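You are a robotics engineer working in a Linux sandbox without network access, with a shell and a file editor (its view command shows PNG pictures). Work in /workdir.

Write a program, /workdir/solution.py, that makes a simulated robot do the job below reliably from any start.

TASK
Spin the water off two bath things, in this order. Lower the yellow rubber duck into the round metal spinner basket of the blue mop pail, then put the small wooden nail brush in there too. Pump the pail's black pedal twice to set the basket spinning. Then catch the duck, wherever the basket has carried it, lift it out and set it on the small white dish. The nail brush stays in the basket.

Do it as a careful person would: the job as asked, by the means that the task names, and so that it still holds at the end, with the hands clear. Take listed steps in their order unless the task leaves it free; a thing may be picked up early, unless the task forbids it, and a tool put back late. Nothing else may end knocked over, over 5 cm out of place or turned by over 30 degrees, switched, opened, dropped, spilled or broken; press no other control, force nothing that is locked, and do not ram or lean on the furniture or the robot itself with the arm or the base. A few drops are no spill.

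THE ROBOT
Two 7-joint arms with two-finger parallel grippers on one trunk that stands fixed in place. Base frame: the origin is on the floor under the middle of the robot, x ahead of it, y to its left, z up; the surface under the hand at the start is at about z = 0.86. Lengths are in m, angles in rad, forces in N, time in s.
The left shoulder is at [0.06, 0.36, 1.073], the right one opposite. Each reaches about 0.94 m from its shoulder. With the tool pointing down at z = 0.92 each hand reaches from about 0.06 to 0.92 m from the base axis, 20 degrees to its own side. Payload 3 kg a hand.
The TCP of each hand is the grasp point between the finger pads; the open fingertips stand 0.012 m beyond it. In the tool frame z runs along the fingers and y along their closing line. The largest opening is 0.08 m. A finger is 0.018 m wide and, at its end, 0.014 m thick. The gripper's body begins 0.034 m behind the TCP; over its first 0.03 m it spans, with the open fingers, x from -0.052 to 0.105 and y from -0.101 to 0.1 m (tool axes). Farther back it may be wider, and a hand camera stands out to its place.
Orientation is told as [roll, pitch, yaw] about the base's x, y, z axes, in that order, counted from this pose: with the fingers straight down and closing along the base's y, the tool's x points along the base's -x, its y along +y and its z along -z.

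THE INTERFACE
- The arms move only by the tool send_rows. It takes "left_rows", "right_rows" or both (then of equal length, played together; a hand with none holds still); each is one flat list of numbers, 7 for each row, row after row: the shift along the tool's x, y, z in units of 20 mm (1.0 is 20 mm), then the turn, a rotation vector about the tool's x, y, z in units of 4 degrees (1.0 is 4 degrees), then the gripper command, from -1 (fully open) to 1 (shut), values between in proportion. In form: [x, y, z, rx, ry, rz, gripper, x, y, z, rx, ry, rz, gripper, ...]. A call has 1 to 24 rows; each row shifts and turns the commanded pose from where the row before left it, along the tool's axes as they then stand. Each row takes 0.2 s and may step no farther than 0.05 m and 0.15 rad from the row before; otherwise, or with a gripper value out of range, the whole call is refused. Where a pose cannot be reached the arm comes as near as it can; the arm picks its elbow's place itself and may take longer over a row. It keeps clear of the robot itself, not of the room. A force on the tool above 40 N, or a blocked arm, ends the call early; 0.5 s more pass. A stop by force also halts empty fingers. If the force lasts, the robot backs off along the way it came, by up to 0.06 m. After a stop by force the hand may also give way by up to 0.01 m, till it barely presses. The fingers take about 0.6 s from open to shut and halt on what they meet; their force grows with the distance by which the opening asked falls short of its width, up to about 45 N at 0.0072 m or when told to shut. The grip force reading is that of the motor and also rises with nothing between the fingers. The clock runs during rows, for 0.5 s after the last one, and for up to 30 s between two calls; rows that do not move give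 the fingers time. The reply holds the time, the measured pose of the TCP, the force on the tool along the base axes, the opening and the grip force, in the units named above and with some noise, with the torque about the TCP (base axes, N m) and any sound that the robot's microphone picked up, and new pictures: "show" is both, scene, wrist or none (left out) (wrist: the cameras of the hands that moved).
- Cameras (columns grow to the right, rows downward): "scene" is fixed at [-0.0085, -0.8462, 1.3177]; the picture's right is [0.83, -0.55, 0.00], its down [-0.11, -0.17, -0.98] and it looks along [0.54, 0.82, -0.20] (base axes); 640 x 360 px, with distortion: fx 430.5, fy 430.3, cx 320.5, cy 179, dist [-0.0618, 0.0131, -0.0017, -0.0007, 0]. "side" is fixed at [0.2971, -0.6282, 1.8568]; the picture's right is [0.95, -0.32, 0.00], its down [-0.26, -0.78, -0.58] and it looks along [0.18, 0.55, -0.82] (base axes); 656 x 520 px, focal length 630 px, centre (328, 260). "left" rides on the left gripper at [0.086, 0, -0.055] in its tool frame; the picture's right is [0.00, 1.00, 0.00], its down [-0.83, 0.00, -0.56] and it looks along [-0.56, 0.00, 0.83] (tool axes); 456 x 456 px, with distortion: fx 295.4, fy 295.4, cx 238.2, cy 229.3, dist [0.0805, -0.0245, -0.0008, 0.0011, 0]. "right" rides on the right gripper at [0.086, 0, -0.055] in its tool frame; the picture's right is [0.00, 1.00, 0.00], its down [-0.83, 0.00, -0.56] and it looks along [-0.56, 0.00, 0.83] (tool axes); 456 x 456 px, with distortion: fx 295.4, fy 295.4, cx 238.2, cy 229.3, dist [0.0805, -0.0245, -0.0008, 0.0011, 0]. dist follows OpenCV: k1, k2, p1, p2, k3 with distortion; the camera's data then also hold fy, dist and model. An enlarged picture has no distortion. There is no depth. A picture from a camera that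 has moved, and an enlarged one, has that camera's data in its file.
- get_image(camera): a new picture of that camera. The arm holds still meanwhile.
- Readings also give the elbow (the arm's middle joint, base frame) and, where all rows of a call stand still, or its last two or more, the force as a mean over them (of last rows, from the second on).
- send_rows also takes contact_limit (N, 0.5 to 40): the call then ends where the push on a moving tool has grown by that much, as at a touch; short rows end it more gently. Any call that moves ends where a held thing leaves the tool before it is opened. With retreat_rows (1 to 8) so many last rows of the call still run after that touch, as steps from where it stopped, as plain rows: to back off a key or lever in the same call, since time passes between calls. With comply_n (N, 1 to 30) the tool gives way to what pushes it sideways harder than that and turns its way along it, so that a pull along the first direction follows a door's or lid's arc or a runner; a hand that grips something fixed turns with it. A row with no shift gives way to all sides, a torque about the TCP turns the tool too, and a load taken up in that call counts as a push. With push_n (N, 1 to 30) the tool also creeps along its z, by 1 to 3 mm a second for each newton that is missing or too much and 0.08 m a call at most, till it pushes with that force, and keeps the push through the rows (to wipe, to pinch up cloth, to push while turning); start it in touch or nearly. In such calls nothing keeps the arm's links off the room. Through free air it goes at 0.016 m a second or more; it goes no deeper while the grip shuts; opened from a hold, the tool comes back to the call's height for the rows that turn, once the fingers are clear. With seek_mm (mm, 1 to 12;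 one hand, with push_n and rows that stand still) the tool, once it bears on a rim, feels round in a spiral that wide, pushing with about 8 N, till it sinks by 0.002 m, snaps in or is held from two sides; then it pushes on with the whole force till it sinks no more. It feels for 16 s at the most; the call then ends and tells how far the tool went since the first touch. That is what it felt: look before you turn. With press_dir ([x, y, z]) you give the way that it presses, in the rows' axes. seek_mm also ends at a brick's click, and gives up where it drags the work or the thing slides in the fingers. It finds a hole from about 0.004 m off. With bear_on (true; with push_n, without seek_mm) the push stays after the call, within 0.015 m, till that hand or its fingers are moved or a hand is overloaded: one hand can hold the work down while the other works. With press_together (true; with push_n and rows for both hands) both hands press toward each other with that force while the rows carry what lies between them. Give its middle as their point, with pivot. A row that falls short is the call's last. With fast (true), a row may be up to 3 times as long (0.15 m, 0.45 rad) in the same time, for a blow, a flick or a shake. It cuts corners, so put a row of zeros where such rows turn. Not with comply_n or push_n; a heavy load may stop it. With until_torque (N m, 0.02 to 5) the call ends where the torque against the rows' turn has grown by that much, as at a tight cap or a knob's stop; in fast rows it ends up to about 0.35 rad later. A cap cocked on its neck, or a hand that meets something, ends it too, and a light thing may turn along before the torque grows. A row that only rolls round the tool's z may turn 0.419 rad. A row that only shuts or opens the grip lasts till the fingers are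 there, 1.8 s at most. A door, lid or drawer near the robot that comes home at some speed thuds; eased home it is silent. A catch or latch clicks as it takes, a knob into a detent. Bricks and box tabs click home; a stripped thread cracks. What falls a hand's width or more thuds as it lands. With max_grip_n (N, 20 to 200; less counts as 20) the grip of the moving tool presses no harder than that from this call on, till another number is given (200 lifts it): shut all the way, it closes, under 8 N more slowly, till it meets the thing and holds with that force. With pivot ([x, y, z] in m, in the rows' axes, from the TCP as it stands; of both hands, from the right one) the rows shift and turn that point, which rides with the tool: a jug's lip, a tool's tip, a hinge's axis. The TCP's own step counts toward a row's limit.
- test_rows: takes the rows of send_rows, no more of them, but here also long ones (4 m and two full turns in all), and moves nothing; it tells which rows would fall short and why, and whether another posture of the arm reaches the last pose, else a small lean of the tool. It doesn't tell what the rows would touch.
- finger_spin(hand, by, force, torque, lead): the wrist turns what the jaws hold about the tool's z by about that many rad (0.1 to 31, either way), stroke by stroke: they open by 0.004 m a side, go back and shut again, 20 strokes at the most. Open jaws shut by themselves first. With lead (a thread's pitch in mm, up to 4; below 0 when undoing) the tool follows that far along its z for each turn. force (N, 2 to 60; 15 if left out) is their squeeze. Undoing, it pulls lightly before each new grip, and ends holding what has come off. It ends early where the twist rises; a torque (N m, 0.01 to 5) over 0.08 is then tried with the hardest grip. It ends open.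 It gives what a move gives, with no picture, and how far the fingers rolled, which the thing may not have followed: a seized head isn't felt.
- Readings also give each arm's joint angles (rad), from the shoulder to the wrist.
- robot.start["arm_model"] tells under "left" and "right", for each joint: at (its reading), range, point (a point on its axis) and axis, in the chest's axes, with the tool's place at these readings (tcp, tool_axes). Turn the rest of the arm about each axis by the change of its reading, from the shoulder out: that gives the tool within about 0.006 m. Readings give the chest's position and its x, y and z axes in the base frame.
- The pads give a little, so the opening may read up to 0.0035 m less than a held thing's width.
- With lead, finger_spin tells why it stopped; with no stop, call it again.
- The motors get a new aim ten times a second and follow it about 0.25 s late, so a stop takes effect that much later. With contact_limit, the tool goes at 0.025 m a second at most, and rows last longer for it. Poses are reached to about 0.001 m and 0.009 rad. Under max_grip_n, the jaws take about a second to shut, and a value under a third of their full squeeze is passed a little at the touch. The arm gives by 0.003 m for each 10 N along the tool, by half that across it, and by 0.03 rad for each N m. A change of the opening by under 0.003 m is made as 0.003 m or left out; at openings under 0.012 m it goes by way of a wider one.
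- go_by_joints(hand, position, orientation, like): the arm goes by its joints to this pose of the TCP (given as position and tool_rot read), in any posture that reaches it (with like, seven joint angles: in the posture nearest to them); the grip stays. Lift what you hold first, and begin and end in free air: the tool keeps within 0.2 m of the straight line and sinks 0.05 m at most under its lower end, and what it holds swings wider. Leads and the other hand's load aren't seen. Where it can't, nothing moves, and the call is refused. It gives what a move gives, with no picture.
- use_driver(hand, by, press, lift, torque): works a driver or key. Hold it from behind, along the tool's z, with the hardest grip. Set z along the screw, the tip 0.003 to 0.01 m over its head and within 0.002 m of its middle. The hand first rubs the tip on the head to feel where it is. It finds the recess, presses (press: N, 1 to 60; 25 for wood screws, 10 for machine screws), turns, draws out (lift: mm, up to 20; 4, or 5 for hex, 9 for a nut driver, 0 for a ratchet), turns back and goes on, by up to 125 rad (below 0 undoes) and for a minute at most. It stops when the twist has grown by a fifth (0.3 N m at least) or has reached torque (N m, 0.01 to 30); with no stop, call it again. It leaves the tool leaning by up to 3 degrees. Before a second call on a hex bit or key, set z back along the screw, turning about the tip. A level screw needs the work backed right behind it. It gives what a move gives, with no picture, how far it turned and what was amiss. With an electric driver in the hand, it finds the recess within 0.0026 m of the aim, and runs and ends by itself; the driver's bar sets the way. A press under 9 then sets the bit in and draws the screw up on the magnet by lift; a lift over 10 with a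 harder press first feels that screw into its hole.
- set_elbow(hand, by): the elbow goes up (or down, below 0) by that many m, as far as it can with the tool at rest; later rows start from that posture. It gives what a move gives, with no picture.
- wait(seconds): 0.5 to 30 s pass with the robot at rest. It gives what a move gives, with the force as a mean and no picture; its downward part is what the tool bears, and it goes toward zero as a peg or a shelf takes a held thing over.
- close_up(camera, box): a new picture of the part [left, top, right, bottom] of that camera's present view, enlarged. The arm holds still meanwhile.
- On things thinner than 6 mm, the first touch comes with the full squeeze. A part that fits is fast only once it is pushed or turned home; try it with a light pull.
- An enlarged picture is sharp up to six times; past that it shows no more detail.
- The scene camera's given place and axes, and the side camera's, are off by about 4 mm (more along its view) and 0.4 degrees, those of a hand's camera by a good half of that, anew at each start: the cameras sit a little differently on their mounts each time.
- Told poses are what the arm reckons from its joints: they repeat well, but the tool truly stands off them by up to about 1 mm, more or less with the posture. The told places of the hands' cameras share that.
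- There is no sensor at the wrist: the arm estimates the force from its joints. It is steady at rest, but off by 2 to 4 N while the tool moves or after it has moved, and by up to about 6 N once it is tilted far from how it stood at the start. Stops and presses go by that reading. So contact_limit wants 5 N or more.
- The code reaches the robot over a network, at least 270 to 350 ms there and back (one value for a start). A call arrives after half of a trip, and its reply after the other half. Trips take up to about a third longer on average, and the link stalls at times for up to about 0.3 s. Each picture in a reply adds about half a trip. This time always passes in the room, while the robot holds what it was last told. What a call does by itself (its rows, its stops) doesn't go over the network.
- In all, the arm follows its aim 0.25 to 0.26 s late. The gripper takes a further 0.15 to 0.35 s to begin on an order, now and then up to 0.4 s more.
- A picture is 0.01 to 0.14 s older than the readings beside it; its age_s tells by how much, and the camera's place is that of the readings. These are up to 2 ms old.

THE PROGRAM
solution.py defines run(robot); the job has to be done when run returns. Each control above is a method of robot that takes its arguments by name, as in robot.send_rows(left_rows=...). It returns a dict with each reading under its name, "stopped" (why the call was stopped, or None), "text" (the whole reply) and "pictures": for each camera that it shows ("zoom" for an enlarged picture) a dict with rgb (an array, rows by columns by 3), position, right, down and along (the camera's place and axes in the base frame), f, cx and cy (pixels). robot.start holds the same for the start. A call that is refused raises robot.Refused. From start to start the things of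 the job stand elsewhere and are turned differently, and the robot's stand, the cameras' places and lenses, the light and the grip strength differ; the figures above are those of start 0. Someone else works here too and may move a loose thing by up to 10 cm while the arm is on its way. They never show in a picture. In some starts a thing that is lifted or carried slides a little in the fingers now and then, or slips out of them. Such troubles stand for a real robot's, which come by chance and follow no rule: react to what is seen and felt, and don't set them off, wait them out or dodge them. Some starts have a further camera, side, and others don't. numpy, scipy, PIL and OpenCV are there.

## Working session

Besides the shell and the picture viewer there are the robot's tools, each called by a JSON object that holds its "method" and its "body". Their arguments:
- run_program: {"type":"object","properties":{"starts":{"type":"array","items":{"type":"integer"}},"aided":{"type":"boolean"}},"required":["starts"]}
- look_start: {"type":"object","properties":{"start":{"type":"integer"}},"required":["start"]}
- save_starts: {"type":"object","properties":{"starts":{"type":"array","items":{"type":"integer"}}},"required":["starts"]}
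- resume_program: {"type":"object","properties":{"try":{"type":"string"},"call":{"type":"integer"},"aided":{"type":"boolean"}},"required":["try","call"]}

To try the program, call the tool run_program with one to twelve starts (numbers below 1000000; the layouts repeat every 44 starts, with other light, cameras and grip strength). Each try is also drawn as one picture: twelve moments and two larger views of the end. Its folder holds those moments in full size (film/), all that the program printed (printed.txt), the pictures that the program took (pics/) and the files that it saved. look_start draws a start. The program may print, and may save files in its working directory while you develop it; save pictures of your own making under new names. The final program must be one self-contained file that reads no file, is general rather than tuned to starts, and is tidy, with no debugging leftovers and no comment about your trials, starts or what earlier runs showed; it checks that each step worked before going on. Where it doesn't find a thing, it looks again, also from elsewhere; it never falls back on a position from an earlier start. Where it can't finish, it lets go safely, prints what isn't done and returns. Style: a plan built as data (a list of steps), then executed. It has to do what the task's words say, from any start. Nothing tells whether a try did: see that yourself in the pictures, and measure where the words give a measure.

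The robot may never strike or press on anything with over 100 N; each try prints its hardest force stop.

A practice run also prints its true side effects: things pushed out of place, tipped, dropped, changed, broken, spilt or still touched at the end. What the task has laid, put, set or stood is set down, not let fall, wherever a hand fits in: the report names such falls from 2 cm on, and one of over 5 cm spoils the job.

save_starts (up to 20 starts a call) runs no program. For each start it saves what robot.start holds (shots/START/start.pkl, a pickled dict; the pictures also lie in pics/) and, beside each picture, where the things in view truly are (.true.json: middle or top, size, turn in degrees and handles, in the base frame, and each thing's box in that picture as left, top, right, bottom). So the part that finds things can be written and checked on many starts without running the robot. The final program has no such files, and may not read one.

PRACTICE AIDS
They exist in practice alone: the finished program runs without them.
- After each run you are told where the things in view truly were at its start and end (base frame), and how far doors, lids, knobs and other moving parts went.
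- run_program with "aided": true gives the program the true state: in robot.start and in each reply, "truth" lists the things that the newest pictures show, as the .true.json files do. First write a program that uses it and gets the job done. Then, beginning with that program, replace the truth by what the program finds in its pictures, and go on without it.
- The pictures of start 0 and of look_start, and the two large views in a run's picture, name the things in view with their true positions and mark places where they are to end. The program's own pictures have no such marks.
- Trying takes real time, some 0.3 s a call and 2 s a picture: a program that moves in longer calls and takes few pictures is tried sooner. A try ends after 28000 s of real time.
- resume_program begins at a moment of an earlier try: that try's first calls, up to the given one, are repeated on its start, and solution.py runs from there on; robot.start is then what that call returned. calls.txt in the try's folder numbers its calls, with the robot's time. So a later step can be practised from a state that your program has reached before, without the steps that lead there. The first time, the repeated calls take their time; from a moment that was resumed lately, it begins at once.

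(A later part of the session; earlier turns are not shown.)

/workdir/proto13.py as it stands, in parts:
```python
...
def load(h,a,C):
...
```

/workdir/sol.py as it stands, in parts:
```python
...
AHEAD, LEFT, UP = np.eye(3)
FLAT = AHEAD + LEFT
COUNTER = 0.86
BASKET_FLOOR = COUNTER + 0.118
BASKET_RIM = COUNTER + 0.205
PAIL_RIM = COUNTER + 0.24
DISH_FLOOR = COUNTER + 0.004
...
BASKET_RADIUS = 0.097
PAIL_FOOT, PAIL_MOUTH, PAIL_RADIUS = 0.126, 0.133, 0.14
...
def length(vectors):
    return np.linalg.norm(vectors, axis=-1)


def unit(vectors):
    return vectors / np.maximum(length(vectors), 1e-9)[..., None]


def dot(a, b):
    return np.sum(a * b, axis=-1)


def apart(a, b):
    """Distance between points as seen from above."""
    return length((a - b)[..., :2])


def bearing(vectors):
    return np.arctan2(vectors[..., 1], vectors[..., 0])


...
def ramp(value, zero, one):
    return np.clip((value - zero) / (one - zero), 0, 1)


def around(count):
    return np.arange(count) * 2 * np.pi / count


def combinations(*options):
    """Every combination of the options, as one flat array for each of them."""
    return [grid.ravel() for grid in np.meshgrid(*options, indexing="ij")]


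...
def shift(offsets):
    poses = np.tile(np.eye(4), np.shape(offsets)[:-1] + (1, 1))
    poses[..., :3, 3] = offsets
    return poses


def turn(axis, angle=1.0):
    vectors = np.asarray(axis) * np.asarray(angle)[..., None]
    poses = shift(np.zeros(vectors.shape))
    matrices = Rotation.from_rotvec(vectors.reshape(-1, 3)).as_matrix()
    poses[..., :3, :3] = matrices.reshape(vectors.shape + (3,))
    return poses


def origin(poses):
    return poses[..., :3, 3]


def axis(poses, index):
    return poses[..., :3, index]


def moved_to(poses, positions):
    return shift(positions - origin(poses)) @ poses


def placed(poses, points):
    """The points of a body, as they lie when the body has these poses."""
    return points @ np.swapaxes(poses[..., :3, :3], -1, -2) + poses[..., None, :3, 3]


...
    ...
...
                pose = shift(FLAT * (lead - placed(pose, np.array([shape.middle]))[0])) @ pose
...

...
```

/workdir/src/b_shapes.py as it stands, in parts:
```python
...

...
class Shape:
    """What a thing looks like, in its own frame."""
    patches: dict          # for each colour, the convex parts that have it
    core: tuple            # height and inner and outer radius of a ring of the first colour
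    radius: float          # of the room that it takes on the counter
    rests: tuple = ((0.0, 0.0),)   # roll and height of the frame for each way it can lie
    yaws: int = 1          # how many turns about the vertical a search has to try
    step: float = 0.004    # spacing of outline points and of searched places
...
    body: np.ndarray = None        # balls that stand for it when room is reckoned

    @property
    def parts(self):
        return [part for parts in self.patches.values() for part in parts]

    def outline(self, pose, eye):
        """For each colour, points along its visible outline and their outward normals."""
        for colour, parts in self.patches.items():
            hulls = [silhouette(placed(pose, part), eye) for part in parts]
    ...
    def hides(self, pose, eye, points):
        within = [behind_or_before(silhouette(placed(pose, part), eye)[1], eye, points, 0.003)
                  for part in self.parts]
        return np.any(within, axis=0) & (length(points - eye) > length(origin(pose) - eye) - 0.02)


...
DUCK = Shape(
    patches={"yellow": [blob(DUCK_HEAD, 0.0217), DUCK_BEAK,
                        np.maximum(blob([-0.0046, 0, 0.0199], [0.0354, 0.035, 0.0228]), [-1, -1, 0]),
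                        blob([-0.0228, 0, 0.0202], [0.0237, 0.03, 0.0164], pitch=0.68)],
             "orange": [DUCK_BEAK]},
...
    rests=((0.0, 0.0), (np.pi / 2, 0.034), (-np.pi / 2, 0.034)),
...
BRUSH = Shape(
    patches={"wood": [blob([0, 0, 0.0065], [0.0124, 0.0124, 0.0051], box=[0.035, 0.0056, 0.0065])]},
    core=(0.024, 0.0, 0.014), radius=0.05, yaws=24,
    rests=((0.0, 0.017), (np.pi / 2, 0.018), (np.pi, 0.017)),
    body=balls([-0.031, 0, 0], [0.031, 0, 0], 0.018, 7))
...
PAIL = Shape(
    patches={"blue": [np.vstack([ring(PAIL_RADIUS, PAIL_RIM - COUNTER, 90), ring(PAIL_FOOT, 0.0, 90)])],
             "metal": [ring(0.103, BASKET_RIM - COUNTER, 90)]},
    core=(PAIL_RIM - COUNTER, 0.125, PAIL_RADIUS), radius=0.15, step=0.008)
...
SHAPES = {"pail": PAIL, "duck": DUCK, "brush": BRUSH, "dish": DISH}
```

View /workdir/view/a.png

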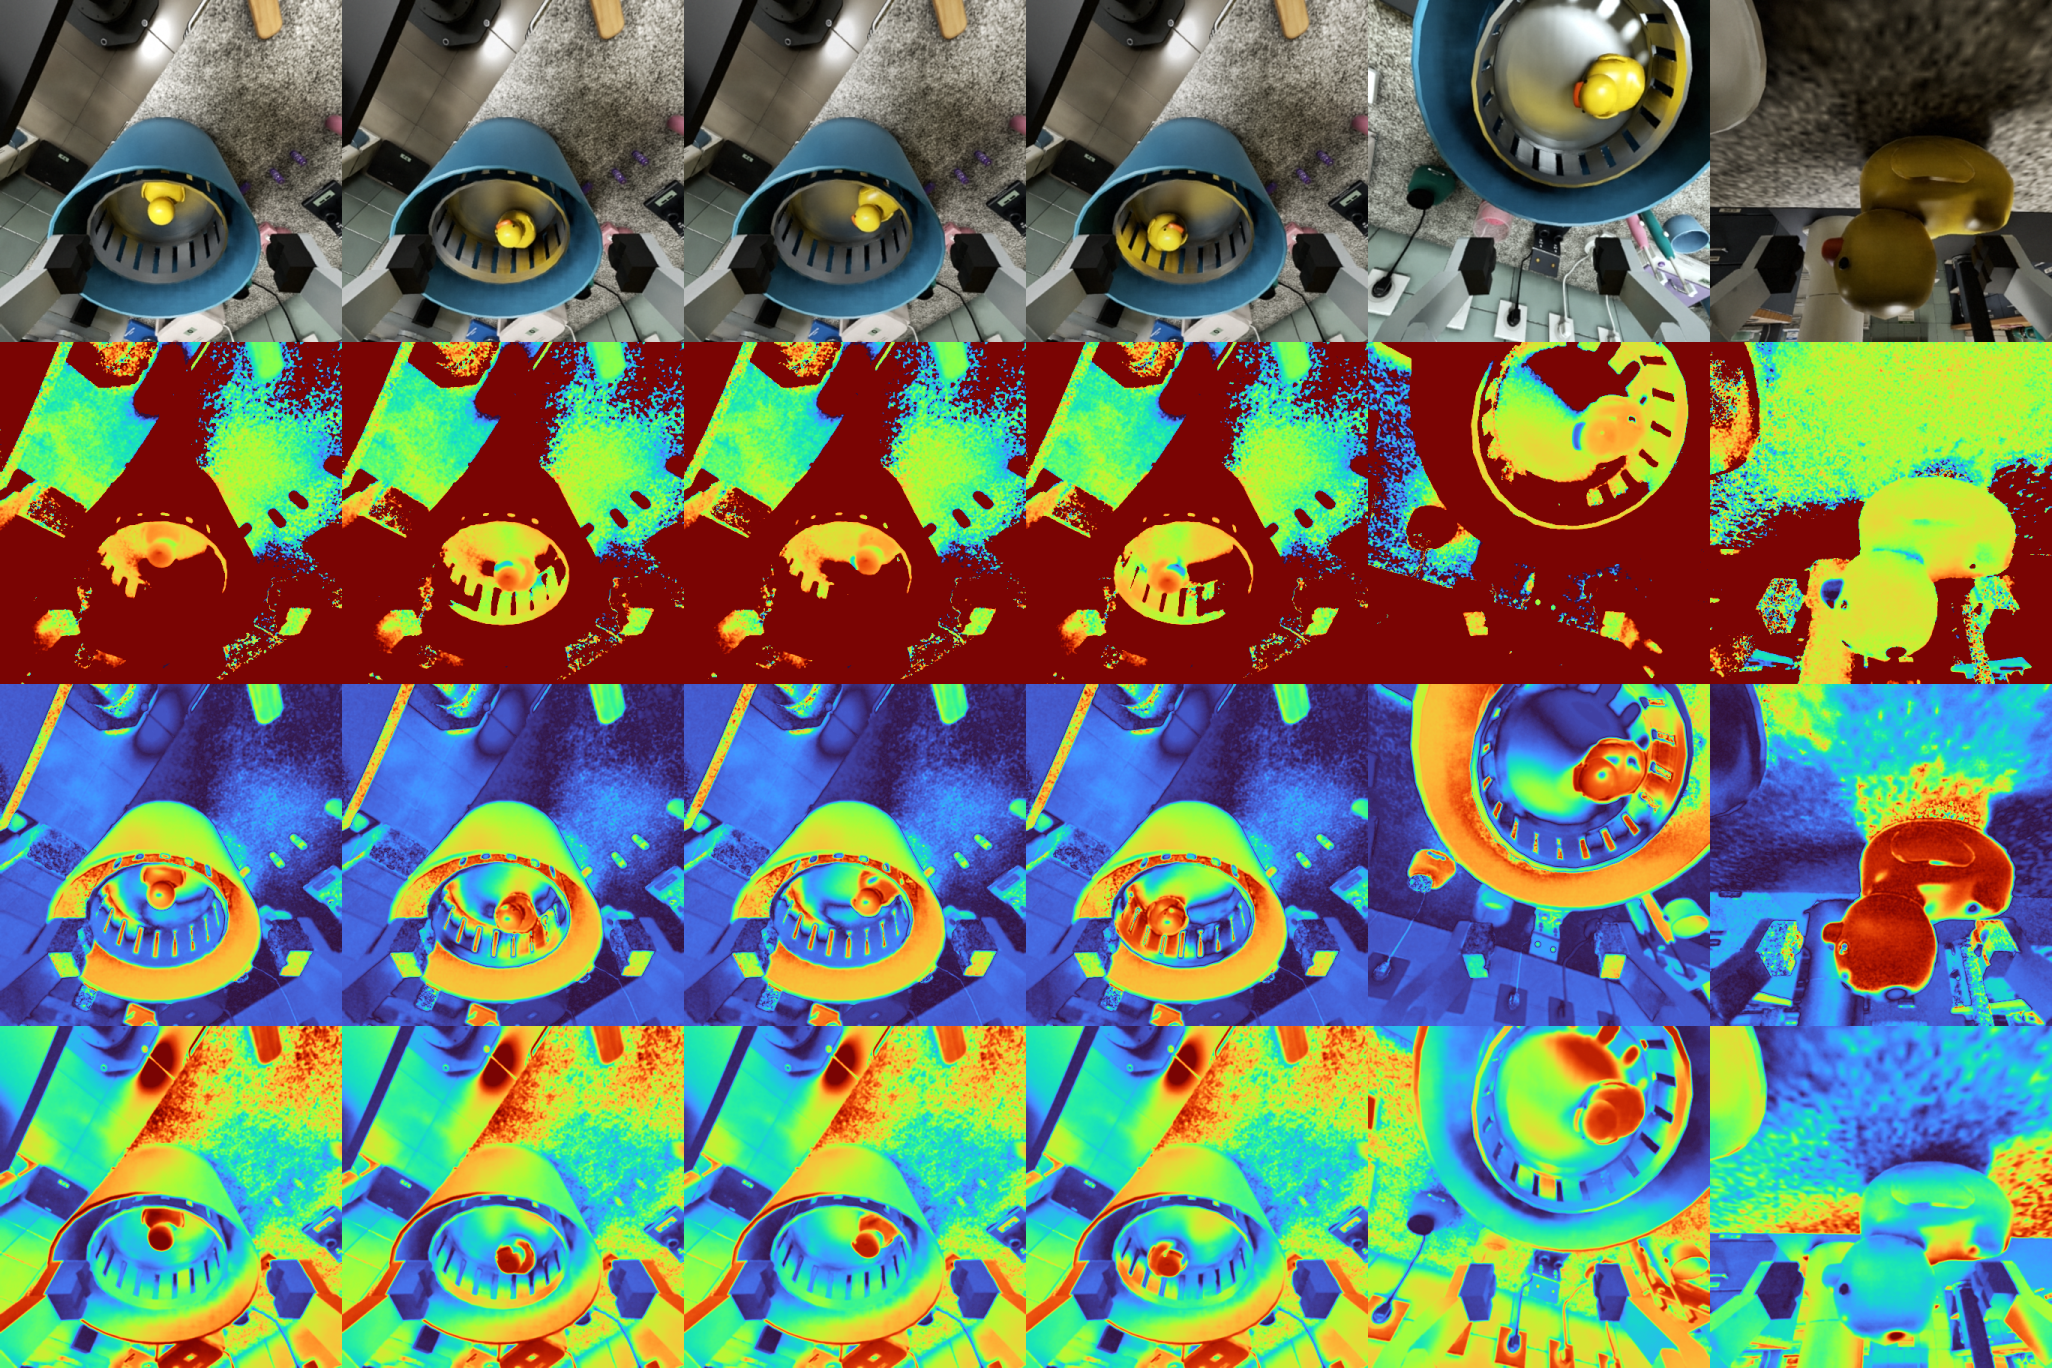

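```bash
cd /workdir && ls src && cat > src/c_views.py <<'EOF'
# ---------------------------------------------------------------------------- pictures

def grain(rgb):
    """How speckled the picture is around each pixel."""
    grey = cv2.GaussianBlur(rgb.mean(axis=2), (0, 0), 0.8)
    smooth = cv2.GaussianBlur(grey, (0, 0), 2.5)
    speckle = np.clip(1000 * abs(grey - smooth) / (smooth + 12), 0, 255)
    return cv2.medianBlur(speckle.astype(np.uint8), 11).astype(np.float32)


def counter_look(rgb):
    """Colour and grain of the counter, the most speckled of the dull surfaces in view."""
    smooth, speckle = cv2.blur(rgb, (9, 9)), grain(rgb)
    dull = (smooth.min(axis=2) >= 0.55 * smooth.max(axis=2)) & (smooth.mean(axis=2) > 30)
    chosen = dull & (speckle >= np.percentile(speckle[dull], 75))
    return np.r_[np.median(smooth[chosen], axis=0), np.median(speckle[chosen])]


def colour_maps(rgb, look):
    """For each colour of the job, how much each pixel has of it, from 0 to 1."""
    balanced = cv2.GaussianBlur(rgb, (0, 0), 0.8) / look[:3].astype(np.float32)
    hue, saturation, value = cv2.split(cv2.cvtColor(balanced, cv2.COLOR_RGB2HSV))

    def within(quantity, *limits):
        return np.interp(quantity, limits, [0, 1, 1, 0])

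    brightness = np.sqrt(ramp(value, 0.08, 1.8))
    disc = cv2.getStructuringElement(cv2.MORPH_ELLIPSE, (7, 7))
    darkest = cv2.morphologyEx(balanced.min(axis=2), cv2.MORPH_OPEN, disc)
    lightest = cv2.morphologyEx(value, cv2.MORPH_CLOSE, disc)
    orange = within((hue + 30) % 360 - 30, -15, 0, 24, 34) * ramp(saturation, 0.5, 0.7) * ramp(value, 0.1, 0.3)
    yellow = within(hue, 25, 40, 62, 75) * ramp(saturation, 0.3, 0.8) * brightness
    blue = within(hue, 180, 192, 215, 232) * ramp(saturation, 0.15, 0.5) * ramp(value, 0.02, 0.08)
    counter = ((grain(rgb) > 0.4 * look[3]) & (cv2.blur(saturation, (5, 5)) < 0.3)).astype(np.uint8)
    return {"yellow": np.maximum(yellow, orange * brightness), "orange": orange,
            "wood": within(hue, 12, 26, 44, 56) * within(saturation, 0.14, 0.36, 0.68, 0.9) * brightness,
            "blue": blue, "metal": 1 - blue,
            "white": ramp(np.log(darkest + 0.02), -1.0, 0.6) * ramp(saturation, 0.35, 0.15),
            "black": ramp(np.log(lightest + 0.02), 0.3, -1.3) * (1 - blue),
            "counter": cv2.erode(counter, disc)}


class Camera:
    """One camera: how the counter looks to it, and how far it sits off its told place."""

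    def __init__(self):
        self.mount = np.eye(4)
        self.looks, self.features, self.matches = [], [], []

    def view(self, picture, opening=None, overview=False):
        """Makes a view of a picture; an overview of the counter also teaches the camera."""
        rgb = picture["rgb"].astype(np.float32)
        if overview:
            self.looks.append(counter_look(rgb))
        view = View(picture, self, colour_maps(rgb, np.median(self.looks, axis=0)))
        if opening is not None:
            view.mask_fingers(opening)
            if overview:
                self.match(view, picture["rgb"])
                self.calibrate()
        return view

    def on_counter(self, told, rays, mount):
        poses = told @ mount
        rays = (poses[..., :3, :3] @ rays[..., None])[..., 0]
        return origin(poses) + rays * (COUNTER - origin(poses)[..., 2:]) / np.minimum(rays[:, 2:], -0.2)

    def match(self, view, rgb):
        """Pairs specks of the counter in this view with the same specks in earlier ones."""
        keys, marks = cv2.SIFT_create(1500).detectAndCompute(cv2.cvtColor(rgb, cv2.COLOR_RGB2GRAY), None)
        if len(keys) < 10:
            return
        rays = view.rays(np.array([key.pt for key in keys]) - 0.25)
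        for told, earlier_rays, earlier_marks in self.features[-6:]:
            pairs = np.array([(best.queryIdx, best.trainIdx)
                              for best, second in cv2.BFMatcher().knnMatch(marks, earlier_marks, k=2)
                              if best.distance < 0.78 * second.distance], int).reshape(-1, 2)
            here, there = rays[pairs[:, 0]], earlier_rays[pairs[:, 1]]
            close = apart(self.on_counter(view.told, here, self.mount),
                          self.on_counter(told, there, self.mount)) < 0.02
            if close.sum() >= 8:
                self.matches.append((view.told, here[close], told, there[close]))
        self.features.append((view.told, rays, marks))

    def misses(self, mount):
        """Where the paired specks lie on the counter, and by how much each pair disagrees."""
        ends = [(self.on_counter(*pair[:2], mount), self.on_counter(*pair[2:], mount)) for pair in self.matches]
        here, there = map(np.vstack, zip(*ends))
        return here[:, :2], (here - there)[:, :2]

    def calibrate(self):
        def mount(error):
            return shift(error[:3] * 0.003) @ turn(error[3:] * 0.005)

        def residuals(error):
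            return np.r_[self.misses(mount(error))[1].ravel() / 0.0005, error]

        if self.matches:
            self.mount = mount(least_squares(residuals, np.zeros(6), loss="soft_l1", max_nfev=25).x)

    def counter_points(self):
        if not self.matches:
            return np.zeros((0, 2))
        points, misses = self.misses(self.mount)
        return points[length(misses) < 0.001]


class View:
    """One picture, as colour maps, and the place it was taken from."""

    def __init__(self, picture, camera, maps):
        self.camera = camera
        self.maps = {name: image.astype(np.float32) for name, image in maps.items()}
        left, _, right = np.linalg.svd(np.c_[picture["right"], picture["down"], picture["along"]])
        self.told = shift(np.asarray(picture["position"]))
        self.told[:3, :3] = left @ right
        self.focus = np.array([picture["f"], picture.get("fy") or picture["f"]])
        self.centre = np.array([picture["cx"], picture["cy"]])
        self.distortion = np.zeros(5) if picture.get("dist") is None else np.asarray(picture["dist"], float)

    @property
    def eye(self):
        return origin(self.told @ self.camera.mount)

    def rays(self, pixels):
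        ideal = cv2.undistortPoints(((pixels - self.centre) / self.focus)[:, None], np.eye(3), self.distortion)
        return np.c_[ideal[:, 0], np.ones(len(pixels))]

    def pixels(self, local):
        """Column and row of points given in the camera's frame; far outside if out of view."""
        depth = np.maximum(local[..., 2], 1e-3)
        x, y = local[..., 0] / depth, local[..., 1] / depth
        k1, k2, p1, p2, k3 = self.distortion
        r2 = x * x + y * y
        gain = np.where(r2 < 1.6, 1 + r2 * (k1 + r2 * (k2 + r2 * k3)), 10)
        return np.stack([x * gain + 2 * p1 * x * y + p2 * (r2 + 2 * x * x),
                         y * gain + 2 * p2 * x * y + p1 * (r2 + 2 * y * y)], axis=-1) * self.focus + self.centre

    def sample(self, colour, points):
        """The colour's map at these points; not a number where the picture doesn't show them."""
        pixels = self.pixels(placed(np.linalg.inv(self.told @ self.camera.mount), points))
        return ndimage.map_coordinates(self.maps[colour], [pixels[..., 1], pixels[..., 0]], order=1, cval=np.nan)

    def mask_fingers(self, opening):
        eye, right, along = [0.086, 0, -0.055], [0, 1, 0], unit(np.array([-0.56, 0, 0.83]))
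        mask = np.zeros(self.maps["blue"].shape, np.uint8)
        for side in (-1, 1):
            corners = np.array([[x, side * (opening / 2 + y), z] for x in (-0.011, 0.011)
                                for y, z in ((0, 0.013), (0.017, 0.013), (0, -0.034), (0.032, -0.034))])
            pixels = self.pixels((corners - eye) @ np.c_[right, np.cross(along, right), along])
            cv2.fillConvexPoly(mask, cv2.convexHull(pixels.astype(np.int32)), 1)
        mask = cv2.dilate(mask, np.ones((17, 17), np.uint8)) > 0
        for image in self.maps.values():
            image[mask] = np.nan


EOF
cat > src/d_scene.py <<'EOF'
# ------------------------------------------------------------------------------- scene

class Scene:
    """Where the things of the job are, and how to find them in views."""

    FOUND = 0.3
    SLACK_AT_REST = np.array([0.01, 0.01, 1e-4, 1e-3, 1e-3, 0.2])
    SLACK_IN_HAND = np.array([0.006, 0.002, 0.003, 0.04, 0.15, 0.2])

    def __init__(self):
        self.poses = {}

    def spot(self, name):
        return origin(self.poses[name])

    def in_basket(self, point):
        return "pail" in self.poses and apart(point, self.spot("pail")) < PAIL_MOUTH

    def floor_under(self, shape, point):
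        if shape not in (DUCK, BRUSH):
            return COUNTER
        if self.in_basket(point):
            return BASKET_FLOOR
        on_dish = "dish" in self.poses and apart(point, self.spot("dish")) < 0.03
        return DISH_FLOOR if on_dish else COUNTER

    def behind_pail(self, eye, points):
        centre, rays = self.spot("pail"), eye - points

        def rising_to(height):
            return points + rays * np.clip((height - points[..., 2:]) / np.maximum(rays[..., 2:], 1e-3), 0, 1)

        run = (rising_to(PAIL_RIM) - points) * FLAT
        share = np.clip(dot(centre - points, run) / (dot(run, run) + 1e-9), 0, 1)
        nearest = points + share[..., None] * run
        wall = PAIL_FOOT + (PAIL_RADIUS - PAIL_FOOT) * share + 0.003
        beyond = (apart(points + run, centre) > PAIL_MOUTH - 0.003) | (
            (points[..., 2] < BASKET_RIM - 0.005) & (apart(rising_to(BASKET_RIM), centre) > BASKET_RADIUS - 0.003))
        return np.where(apart(points, centre) < PAIL_FOOT - 0.01, beyond, apart(nearest, centre) < wall)

    def outlines(self, shape, pose, views):
        """The pieces of a shape's outline that each view could show, as view, colour, points, normals."""
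        for view in views:
            for colour, points, normals in shape.outline(pose, view.eye):
                hidden = np.zeros(len(points), bool)
                if "pail" in self.poses and colour != "blue":
                    hidden |= self.behind_pail(view.eye, points)
                for name in self.poses.keys() & {"duck", "brush"}:
                    if SHAPES[name] is not shape and apart(self.spot(name), origin(pose)) < 0.2:
                        hidden |= SHAPES[name].hides(self.poses[name], view.eye, points)
                if not hidden.all():
                    yield view, colour, points[~hidden], normals[~hidden]

    def contrast(self, shape, pose, views, offsets=np.zeros((1, 3)), width=0.002):
        """How much more of its colour lies inside the outline than outside, for each offset."""
        total, count = np.zeros((2, len(offsets)))
        for view, colour, points, normals in self.outlines(shape, pose, views):
            across = normals * max(width, 2 * length(origin(pose) - view.eye) / view.focus[0])
            points = points + offsets[:, None]
            drop = view.sample(colour, points - across) - view.sample(colour, points + across)
            total += np.nansum(drop, axis=1)
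            count += np.isfinite(drop).sum(axis=1)
        return total / (count + 15)

    def refine(self, shape, pose, views, slack, frame=np.eye(4), reaches=(0.008, 0.005, 0.003, 0.003)):
        """Draws the outline onto the nearest edges; slack limits each shift and turn in the frame's axes."""
        axes, drift = frame[:3, :3], np.zeros(6)
        for reach in reaches:
            rows, misses = [np.diag(1 / slack)], [-drift / slack]
            steps = np.linspace(-reach, reach, 17)
            for view, colour, points, normals in self.outlines(shape, pose, views):
                pixel = length(origin(pose) - view.eye) / view.focus[0]
                lines = points[:, None] + normals[:, None] * steps[:, None]
                across = normals[:, None] * max(1.2 * pixel, steps[1] - steps[0])
                drop = view.sample(colour, lines - across) - view.sample(colour, lines + across)
                seen = np.isfinite(drop).all(axis=1)
                drop, points, normals = np.maximum(drop[seen], 0), points[seen], normals[seen]
                votes = (drop * (1 - 0.5 * (steps / reach) ** 2)) ** 4 + 1e-12
                miss = votes @ steps / votes.sum(axis=1)
                trust = ramp(drop.max(axis=1), 0.05, 0.3) / np.hypot(1, 2.5 * miss / reach) / (0.002 + 2 * pixel)
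                rows.append(np.c_[normals @ axes, np.cross(points - origin(pose), normals) @ axes] * trust[:, None])
                misses.append(miss * trust)
            change = np.linalg.lstsq(np.vstack(rows), np.concatenate(misses), rcond=None)[0]
            drift += change
            pose = moved_to(turn(axes @ change[3:]) @ pose, origin(pose) + axes @ change[:3])
        return pose

    def track(self, shape, pose, views):
        """The pose of a resting thing that was expected at this pose, and how well it fits."""
        pose = self.refine(shape, pose, views, self.SLACK_AT_REST)
        return self.contrast(shape, pose, views)[0], pose

    def leads(self, shape, views, centre, radius, floor):
        """The places around the centre that have the most of the shape's colour."""
        cell = 0.005
        height, inner, outer = shape.core
        x, y = np.meshgrid(*2 * [np.arange(-radius - outer, radius + outer, cell)], indexing="ij")
        points = np.stack([x + centre[0], y + centre[1], np.full(x.shape, floor + height)], axis=-1)
        layers = np.array([view.sample(next(iter(shape.patches)), points) for view in views])
        if shape is not PAIL:
            layers[np.array([self.behind_pail(view.eye, points) for view in views])] = np.nan
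        colour = np.nansum(layers, axis=0) / (np.isfinite(layers).sum(axis=0) + 0.3)
        reach = int(np.ceil((shape.radius + 0.02) / cell))
        spread = np.hypot(*np.mgrid[-reach:reach + 1, -reach:reach + 1]) * cell
        core, margin = (spread >= inner) & (spread <= outer), (spread > shape.radius) & (spread <= reach * cell)
        merit = cv2.filter2D(colour, -1, core / core.sum() - 0.7 * margin / margin.sum())
        merit[np.hypot(x, y) > radius] = 0
        if shape is not PAIL and floor == COUNTER:
            merit[apart(points, self.spot("pail")) < PAIL_RADIUS + 0.01] = 0
        peaks = (merit == ndimage.maximum_filter(merit, 11)) & (merit > 0.08)
        return points[peaks][np.argsort(-merit[peaks])[:3]] * FLAT

    def match_near(self, shape, views, lead, span):
        """The best fitting way for the shape to rest within span steps of the lead."""
        x, y = combinations(*2 * [np.arange(-span, span + 1) * shape.step])
        offsets, trials = np.c_[x, y, 0 * x], []
        for roll, height in shape.rests:
            for yaw in around(shape.yaws):
                pose = shift(lead * FLAT + UP * (self.floor_under(shape, lead) + height)) @ turn(UP, yaw) @ turn(AHEAD, roll)
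                pose = shift(FLAT * (lead - placed(pose, shape.middle[None])[0])) @ pose
                scores = self.contrast(shape, pose, views, offsets, shape.step)
                trials.append((scores.max(), shift(offsets[scores.argmax()]) @ pose))
        return best_of(self.track(shape, pose, views) for _, pose in sorted(trials, key=lambda trial: -trial[0])[:4])

    def search(self, shape, views, centre, radius):
        """The best fit of the shape within the radius of the centre, on the counter or in the basket."""
        leads = list(self.leads(shape, views, centre, radius, COUNTER))
        if shape in (DUCK, BRUSH) and apart(centre, self.spot("pail")) < radius + BASKET_RADIUS:
            leads += list(self.leads(shape, views, self.spot("pail"), BASKET_RADIUS - 0.02, BASKET_FLOOR))
        return best_of(self.match_near(shape, views, lead, 5) for lead in leads)


def best_of(fits):
    return max(fits, key=lambda fit: fit[0], default=(0.0, None))


EOF
python3 - <<'EOF'
import re
p='/workdir/src/b_shapes.py';s=open(p).read()
s=s.replace("@dataclass(frozen=True)\nclass Shape","@dataclass(frozen=True, eq=False)\nclass Shape")
s=s.replace("""    body: np.ndarray = None        # balls that stand for it when room is reckoned
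""","""    middle: tuple = (0.0, 0.0, 0.0)  # its centre of mass
    body: np.ndarray = None        # balls that stand for it when room is reckoned
""")
s=s.replace("core=(0.03, 0.0, 0.02), radius=0.046, yaws=24,","core=(0.03, 0.0, 0.02), radius=0.046, yaws=24, middle=(0.0, 0.0, 0.03),")
open(p,'w').write(s)
p='/workdir/src/d_scene.py';s=open(p).read()
s=s.replace("shape.middle[None]","np.array([shape.middle])")
open(p,'w').write(s)
EOF
cat > build.sh <<'EOF'
#!/bin/bash
cd /workdir && cat src/[a-z]_*.py > sol.py
EOF
chmod +x build.sh && ./build.sh && cat > t12.py <<'EOF'
import sys,time,os,lib
from sol import *
starts=[int(x) for x in sys.argv[1:]] or sorted(int(x) for x in os.listdir('shots'))
for s in starts:
    d,t=lib.load(s);t0=time.time()
    names=[n for n in d['pictures'] if not(n=='side' and s%2)]
    views=[Camera().view(d['pictures'][n],0.08 if n in('left','right') else None,True) for n in names]
    sc=Scene();out=f'{s:2d}'
    for name,key in(('pail','basket'),('duck','duck'),('brush','brush'),('dish','dish')):
        tp=np.array(t[key]['top' if name=='pail' else 'centre'])
        score,pose=sc.search(SHAPES[name],views,np.array([0.4,0,0]) if name=='pail' else sc.spot('pail'),0.9 if name=='pail' else 0.8)
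        if pose is None:out+=f' | {name} none';continue
        if name=='pail' or score>0.2:sc.poses[name]=pose
        out+=f' | {name} {score:.2f} {apart(origin(pose),tp)*1e3:6.1f}'
        if name in('duck','brush'):
            e=np.degrees(bearing(axis(pose,0)))-t[key]['yaw'];m=360 if name=='duck' else 180
            out+=f' {(e+m/2)%m-m/2:4.0f} r{np.degrees(np.arccos(pose[2,2])):3.0f}'
    print(out,f'{time.time()-t0:.1f}s',flush=True)
EOF
python3 t12.py 0 1 2 3 5 17 40
```

```text
a_geometry.py
b_shapes.py
 0 | pail 0.45    0.2 | duck 0.43    1.0    2 r  0 | brush 0.65    0.6   -0 r  0 | dish 0.35    1.4 8.9s
 1 | pail 0.48    2.1 | duck 0.49    3.6    6 r  0 | brush 0.36  634.2   78 r 90 | dish 0.32    7.7 5.6s
 2 | pail 0.72    2.6 | duck 0.62    0.5   -0 r  0 | brush 0.68    1.1    1 r  0 | dish 0.36    1.0 7.1s
 3 | pail 0.60    5.9 | duck 0.59    5.6   -1 r  0 | brush 0.60    6.2    0 r  0 | dish 0.35    7.8 5.4s
 5 | pail 0.68    2.6 | duck 0.59    4.7    1 r  0 | brush 0.77    3.9    0 r  0 | dish 0.43    5.0 5.8s
17 | pail 0.67    2.1 | duck 0.58    2.7    3 r  0 | brush 0.79    2.2   -2 r  0 | dish 0.24  301.5 5.5s
40 | pail 0.62    2.2 | duck 0.59    3.7   -1 r  0 | brush 0.73    0.7   -2 r  0 | dish 0.20  681.1 7.9s
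```

```bash
cd /workdir && (OMP_NUM_THREADS=1 python3 t12.py $(seq 4 24) > /tmp/o1.txt 2>&1 &  OMP_NUM_THREADS=1 python3 t12.py $(seq 25 47) 61 62 > /tmp/o2.txt 2>&1; wait); cat /tmp/o1.txt /tmp/o2.txt
cat > t13.py <<'EOF'
import sys,lib
from sol import *
rows=[]
for s in map(int,sys.argv[2:]):
    d,t=lib.load(s);ims=[]
    for n in ('scene','left','right'):
        v=Camera().view(d['pictures'][n],0.08 if n in('left','right') else None,True)
        a=d['pictures'][n]['rgb'][:,:,::-1];m=v.maps[sys.argv[1]]
        b=cv2.applyColorMap(np.clip(np.nan_to_num(m)*255,0,255).astype(np.uint8),cv2.COLORMAP_TURBO);b[np.isnan(m)]=a[np.isnan(m)]
        for im in((a,b) if n!='right' else (b,)):ims.append(cv2.resize(im,(int(im.shape[1]*300/im.shape[0]),300),interpolation=cv2.INTER_AREA))
    rows.append(np.hstack(ims))
w=max(r.shape[1] for r in rows)
cv2.imwrite('view/a.png',np.vstack([np.pad(r,((0,0),(0,w-r.shape[1]),(0,0))) for r in rows]))
EOF
python3 t13.py white 1 17 40 5
```

```text
 4 | pail 0.64    3.7 | duck 0.53    2.9    3 r  0 | brush 0.62    1.6    1 r  0 | dish 0.34    2.3 7.5s
 5 | pail 0.68    2.6 | duck 0.59    4.7    1 r  0 | brush 0.77    3.9    0 r  0 | dish 0.43    5.0 5.9s
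 6 | pail 0.43    2.7 | duck 0.41    1.9    3 r  0 | brush 0.57    1.9   -1 r  0 | dish 0.37    1.3 7.1s
 7 | pail 0.46    3.9 | duck 0.41    1.8   -5 r  0 | brush 0.63    6.6   -2 r180 | dish 0.36  865.9 4.2s
 8 | pail 0.58    3.2 | duck 0.55    1.5    3 r  0 | brush 0.69    2.2    1 r  0 | dish 0.29    1.8 6.8s
 9 | pail 0.69    2.4 | duck 0.54    2.7    5 r  0 | brush 0.39    8.9   -6 r180 | dish 0.22  963.0 5.2s
10 | pail 0.41    2.5 | duck 0.42    6.1  -11 r  0 | brush 0.62    6.9   -4 r180 | dish 0.25    5.0 6.2s
11 | pail 0.68    2.4 | duck 0.55    2.4   -3 r  0 | brush 0.65    2.1    1 r  0 | dish 0.36    2.0 6.4s
12 | pail 0.59    6.3 | duck 0.51    4.6   -6 r  0 | brush 0.60    6.7    0 r  0 | dish 0.35    6.8 9.1s
13 | pail 0.49    1.2 | duck 0.51    1.2    0 r  0 | brush 0.72    0.6    1 r  0 | dish 0.26  525.9 5.5s
14 | pail 0.52    5.0 | duck 0.42   11.1   -3 r  0 | brush 0.63    9.4    2 r  0 | dish 0.27  228.6 7.9s
15 | pail 0.56    0.5 | duck 0.63    2.9    1 r  0 | brush 0.74    2.7    0 r  0 | dish 0.36  891.7 5.6s
16 | pail 0.45    3.8 | duck 0.46    2.4    1 r  0 | brush 0.65   11.9    0 r  0 | dish 0.39 1053.3 6.1s
17 | pail 0.67    2.1 | duck 0.58    2.7    3 r  0 | brush 0.79    2.2   -2 r  0 | dish 0.24  301.5 5.4s
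18 | pail 0.57    2.5 | duck 0.57    3.9   -0 r  0 | brush 0.63    3.0    2 r  0 | dish 0.29  732.0 8.0s
19 | pail 0.63    6.5 | duck 0.51    5.1    5 r  0 | brush 0.44    5.0   -3 r  0 | dish 0.33    5.8 5.5s
20 | pail 0.56    3.3 | duck 0.48    2.9    4 r  0 | brush 0.64    2.1   -2 r  0 | dish 0.17  504.3 7.1s
21 | pail 0.33   13.7 | duck 0.40 1165.0  159 r 90 | brush 0.42  432.5   -4 r180 | dish 0.38  855.4 5.0s
22 | pail 0.51    2.5 | duck 0.49    3.7    0 r  0 | brush 0.76    2.2   -0 r  0 | dish 0.27  483.9 7.5s
23 | pail 0.56    4.0 | duck 0.44   11.1    5 r  0 | brush 0.61    3.5    0 r  0 | dish 0.27    3.6 5.1s
24 | pail 0.41    2.8 | duck 0.56    3.1   -0 r  0 | brush 0.61    2.2   -0 r  0 | dish 0.38    4.0 6.6s
25 | pail 0.61    0.2 | duck 0.56    2.8    6 r  0 | brush 0.69    2.7    1 r  0 | dish 0.29    3.1 5.8s
26 | pail 0.71    1.3 | duck 0.63    2.4    1 r  0 | brush 0.75    1.8   -0 r  0 | dish 0.36 1159.4 6.9s
27 | pail 0.52    1.1 | duck 0.56    2.5   -0 r  0 | brush 0.54    3.7   -0 r  0 | dish 0.22  324.3 5.2s
28 | pail 0.66    2.5 | duck 0.60    0.6    2 r  0 | brush 0.61    4.7   -2 r180 | dish 0.34    1.2 8.7s
29 | pail 0.59    5.5 | duck 0.55    2.8    0 r  0 | brush 0.64   17.3   -6 r  0 | dish 0.24  810.7 6.2s
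30 | pail 0.46    0.8 | duck 0.36    0.8   -7 r  0 | brush 0.54    7.0    0 r180 | dish 0.30 1038.3 7.1s
31 | pail 0.62    4.0 | duck 0.52    2.4   -3 r  0 | brush 0.68    2.3    0 r  0 | dish 0.21  442.5 5.3s
32 | pail 0.66    2.5 | duck 0.67    1.0    2 r  0 | brush 0.77    1.2   -0 r  0 | dish 0.50    0.3 7.4s
33 | pail 0.61    2.8 | duck 0.52    2.1    1 r  0 | brush 0.65    4.4    1 r  0 | dish 0.38    3.8 6.7s
34 | pail 0.47    4.0 | duck 0.43    3.9    2 r  0 | brush 0.46    3.0    1 r  0 | dish 0.26  755.5 9.1s
35 | pail 0.44    7.1 | duck 0.37   11.9    8 r  0 | brush 0.43    5.8    1 r180 | dish 0.25    6.3 5.9s
36 | pail 0.59    1.4 | duck 0.68    0.3   -0 r  0 | brush 0.73    1.0   -2 r  0 | dish 0.28  592.8 8.6s
37 | pail 0.64    2.7 | duck 0.72    3.9    1 r  0 | brush 0.78    3.3    1 r  0 | dish 0.44    2.2 5.0s
38 | pail 0.52    5.5 | duck 0.46    2.0    1 r  0 | brush 0.64    2.6    2 r  0 | dish 0.34 1013.8 7.6s
39 | pail 0.63    1.2 | duck 0.54    0.8   -2 r  0 | brush 0.79    6.2   -2 r180 | dish 0.42    2.1 5.8s
40 | pail 0.62    2.2 | duck 0.59    3.7   -1 r  0 | brush 0.73    0.7   -2 r  0 | dish 0.20  681.1 7.7s
41 | pail 0.67    1.3 | duck 0.54    2.7   -4 r  0 | brush 0.43    0.9   -4 r  0 | dish 0.35    1.1 5.4s
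42 | pail 0.59    1.5 | duck 0.59    1.2    3 r  0 | brush 0.56    1.9    1 r  0 | dish 0.28  916.5 8.3s
43 | pail 0.69    1.9 | duck 0.47    3.3   -6 r  0 | brush 0.64    2.4   -2 r  0 | dish 0.41    1.0 5.2s
44 | pail 0.40    1.8 | duck 0.34    2.1    5 r  0 | brush 0.41    1.7   -2 r  0 | dish 0.43  899.6 7.7s
45 | pail 0.55    4.2 | duck 0.57    2.2    1 r  0 | brush 0.53    1.5    0 r  0 | dish 0.45    0.7 4.9s
46 | pail 0.57    3.8 | duck 0.57    2.0    1 r  0 | brush 0.69    1.7    2 r  0 | dish 0.23 1016.8 6.8s
47 | pail 0.60    2.7 | duck 0.49    2.9   -1 r  0 | brush 0.64    3.4    0 r  0 | dish 0.22  322.7 4.9s
61 | pail 0.64    4.5 | duck 0.60    4.2    3 r  0 | brush 0.57    8.1   -3 r180 | dish 0.30  400.5 4.5s
62 | pail 0.48    2.9 | duck 0.52    2.6   -1 r  0 | brush 0.63    2.4    1 r  0 | dish 0.20  454.7 6.9s
```

View /workdir/view/a.png

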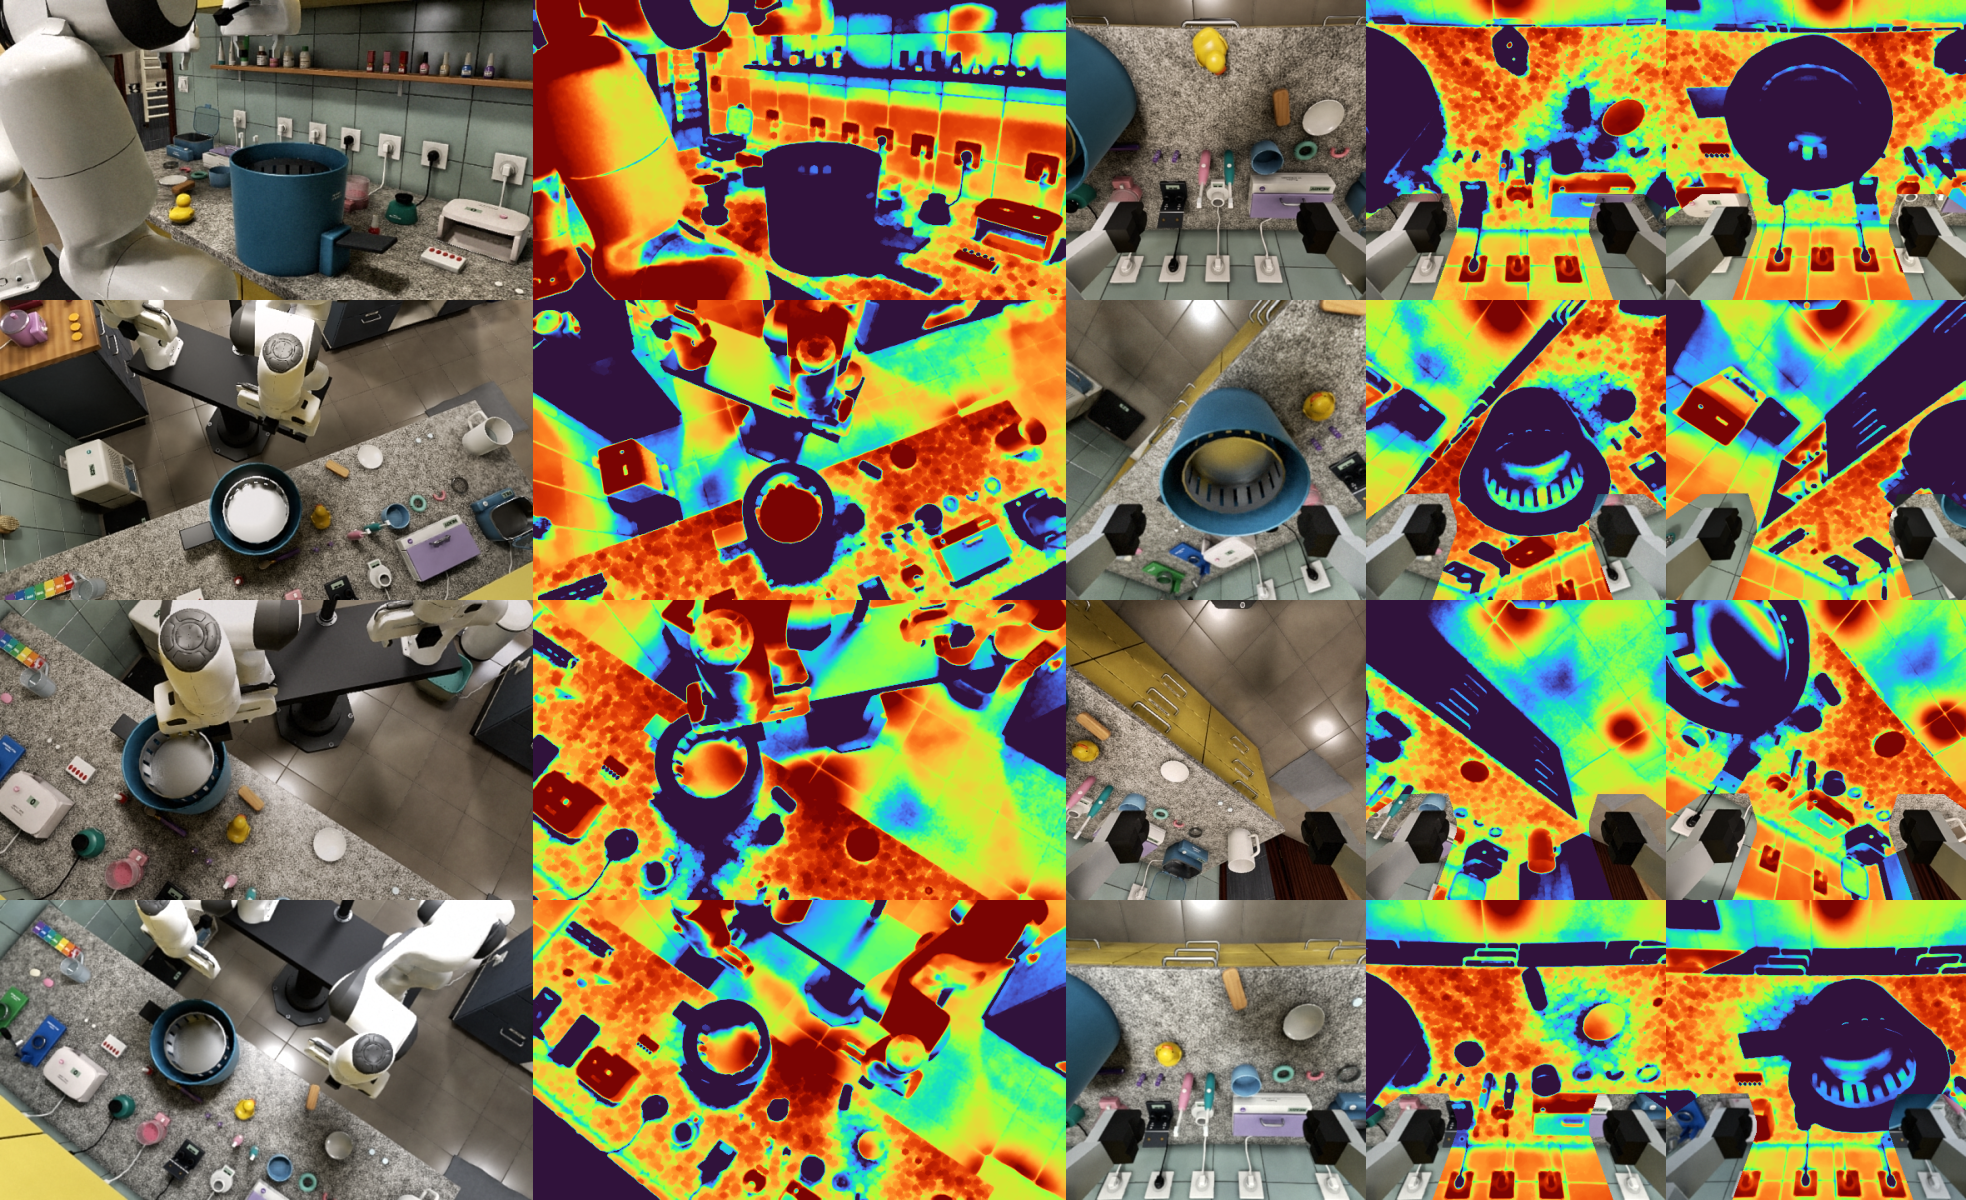

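```bash
cd /workdir && python3 - <<'EOF'
p='/workdir/src/c_views.py';s=open(p).read()
a=s.index('def grain(rgb)');b=s.index('class Camera')
s=s[:a]+'''DISC = cv2.getStructuringElement(cv2.MORPH_ELLIPSE, (7, 7))


def grain(rgb):
    """How speckled the picture is at each pixel; the border of a plain surface stays sharp."""
    grey = cv2.GaussianBlur(rgb.mean(axis=2), (0, 0), 0.7) + 15
    speckle = np.log(cv2.morphologyEx(grey, cv2.MORPH_CLOSE, DISC) / cv2.morphologyEx(grey, cv2.MORPH_OPEN, DISC))
    return cv2.medianBlur(speckle, 5)


def counter_look(rgb):
    """Colour and grain of the counter, the most speckled of the dull surfaces in view."""
    smooth = cv2.blur(rgb, (9, 9))
    speckle = cv2.erode(cv2.blur(grain(rgb), (5, 5)), DISC, iterations=3)
    dull = (smooth.min(axis=2) >= 0.55 * smooth.max(axis=2)) & (smooth.mean(axis=2) > 30)
    chosen = dull & (speckle >= np.percentile(speckle[dull], 80))
    return np.r_[np.median(smooth[chosen], axis=0), np.median(speckle[chosen])]


def colour_maps(rgb, look):
    """For each colour of the job, how much each pixel has of it, from 0 to 1."""
    def within(quantity, *limits):
        return np.interp(quantity, limits, [0, 1, 1, 0])

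    balanced = cv2.GaussianBlur(rgb, (0, 0), 0.8) / look[:3].astype(np.float32)
    hue, saturation, value = cv2.split(cv2.cvtColor(balanced, cv2.COLOR_RGB2HSV))
    speckle = grain(rgb) / look[3]
    brightness = np.sqrt(ramp(value, 0.08, 1.8))
    orange = within((hue + 30) % 360 - 30, -15, 0, 24, 34) * ramp(saturation, 0.5, 0.7) * ramp(value, 0.1, 0.3)
    yellow = within(hue, 25, 40, 62, 75) * ramp(saturation, 0.3, 0.8)
    wood = within(hue, 12, 24, 44, 56) * within(saturation, 0.14, 0.36, 0.7, 0.92)
    blue = within(hue, 180, 192, 215, 232) * ramp(saturation, 0.15, 0.5) * ramp(value, 0.02, 0.08)
    bare = (cv2.blur(speckle, (5, 5)) > 0.5) & (cv2.blur(saturation, (5, 5)) < 0.35)
    return {"yellow": np.maximum(yellow, orange) * brightness, "orange": orange, "wood": wood * brightness,
            "blue": blue, "metal": 1 - blue,
            "white": ramp(speckle, 0.9, 0.3) * ramp(value, 0.25, 0.8) * ramp(saturation, 0.35, 0.18),
            "black": ramp(cv2.morphologyEx(value, cv2.MORPH_CLOSE, DISC) ** 0.5, 1.1, 0.45) * (1 - blue),
            "bare": cv2.erode(bare.astype(np.uint8), DISC)}


'''+s[b:]
a=s.index('    def counter_points');b=s.index('class View')
s=s[:a].rstrip()+'\n\n\n'+s[b:]
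a=s.index('    def misses');b=s.index('    def calibrate')
s=s[:a]+s[b:]
s=s.replace('''        def residuals(error):
            return np.r_[self.misses(mount(error))[1].ravel() / 0.0005, error]
''','''        def residuals(error):
            guess = mount(error)
            misses = [self.on_counter(*pair[:2], guess) - self.on_counter(*pair[2:], guess) for pair in self.matches]
            return np.r_[np.vstack(misses)[:, :2].ravel() / 0.0005, error]
''')
open(p,'w').write(s)
EOF
./build.sh; python3 t13.py white 1 17 40 5; cp view/a.png view/b.png;  python3 t13.py bare 1 21 40 9
```

```text
(no output)
```

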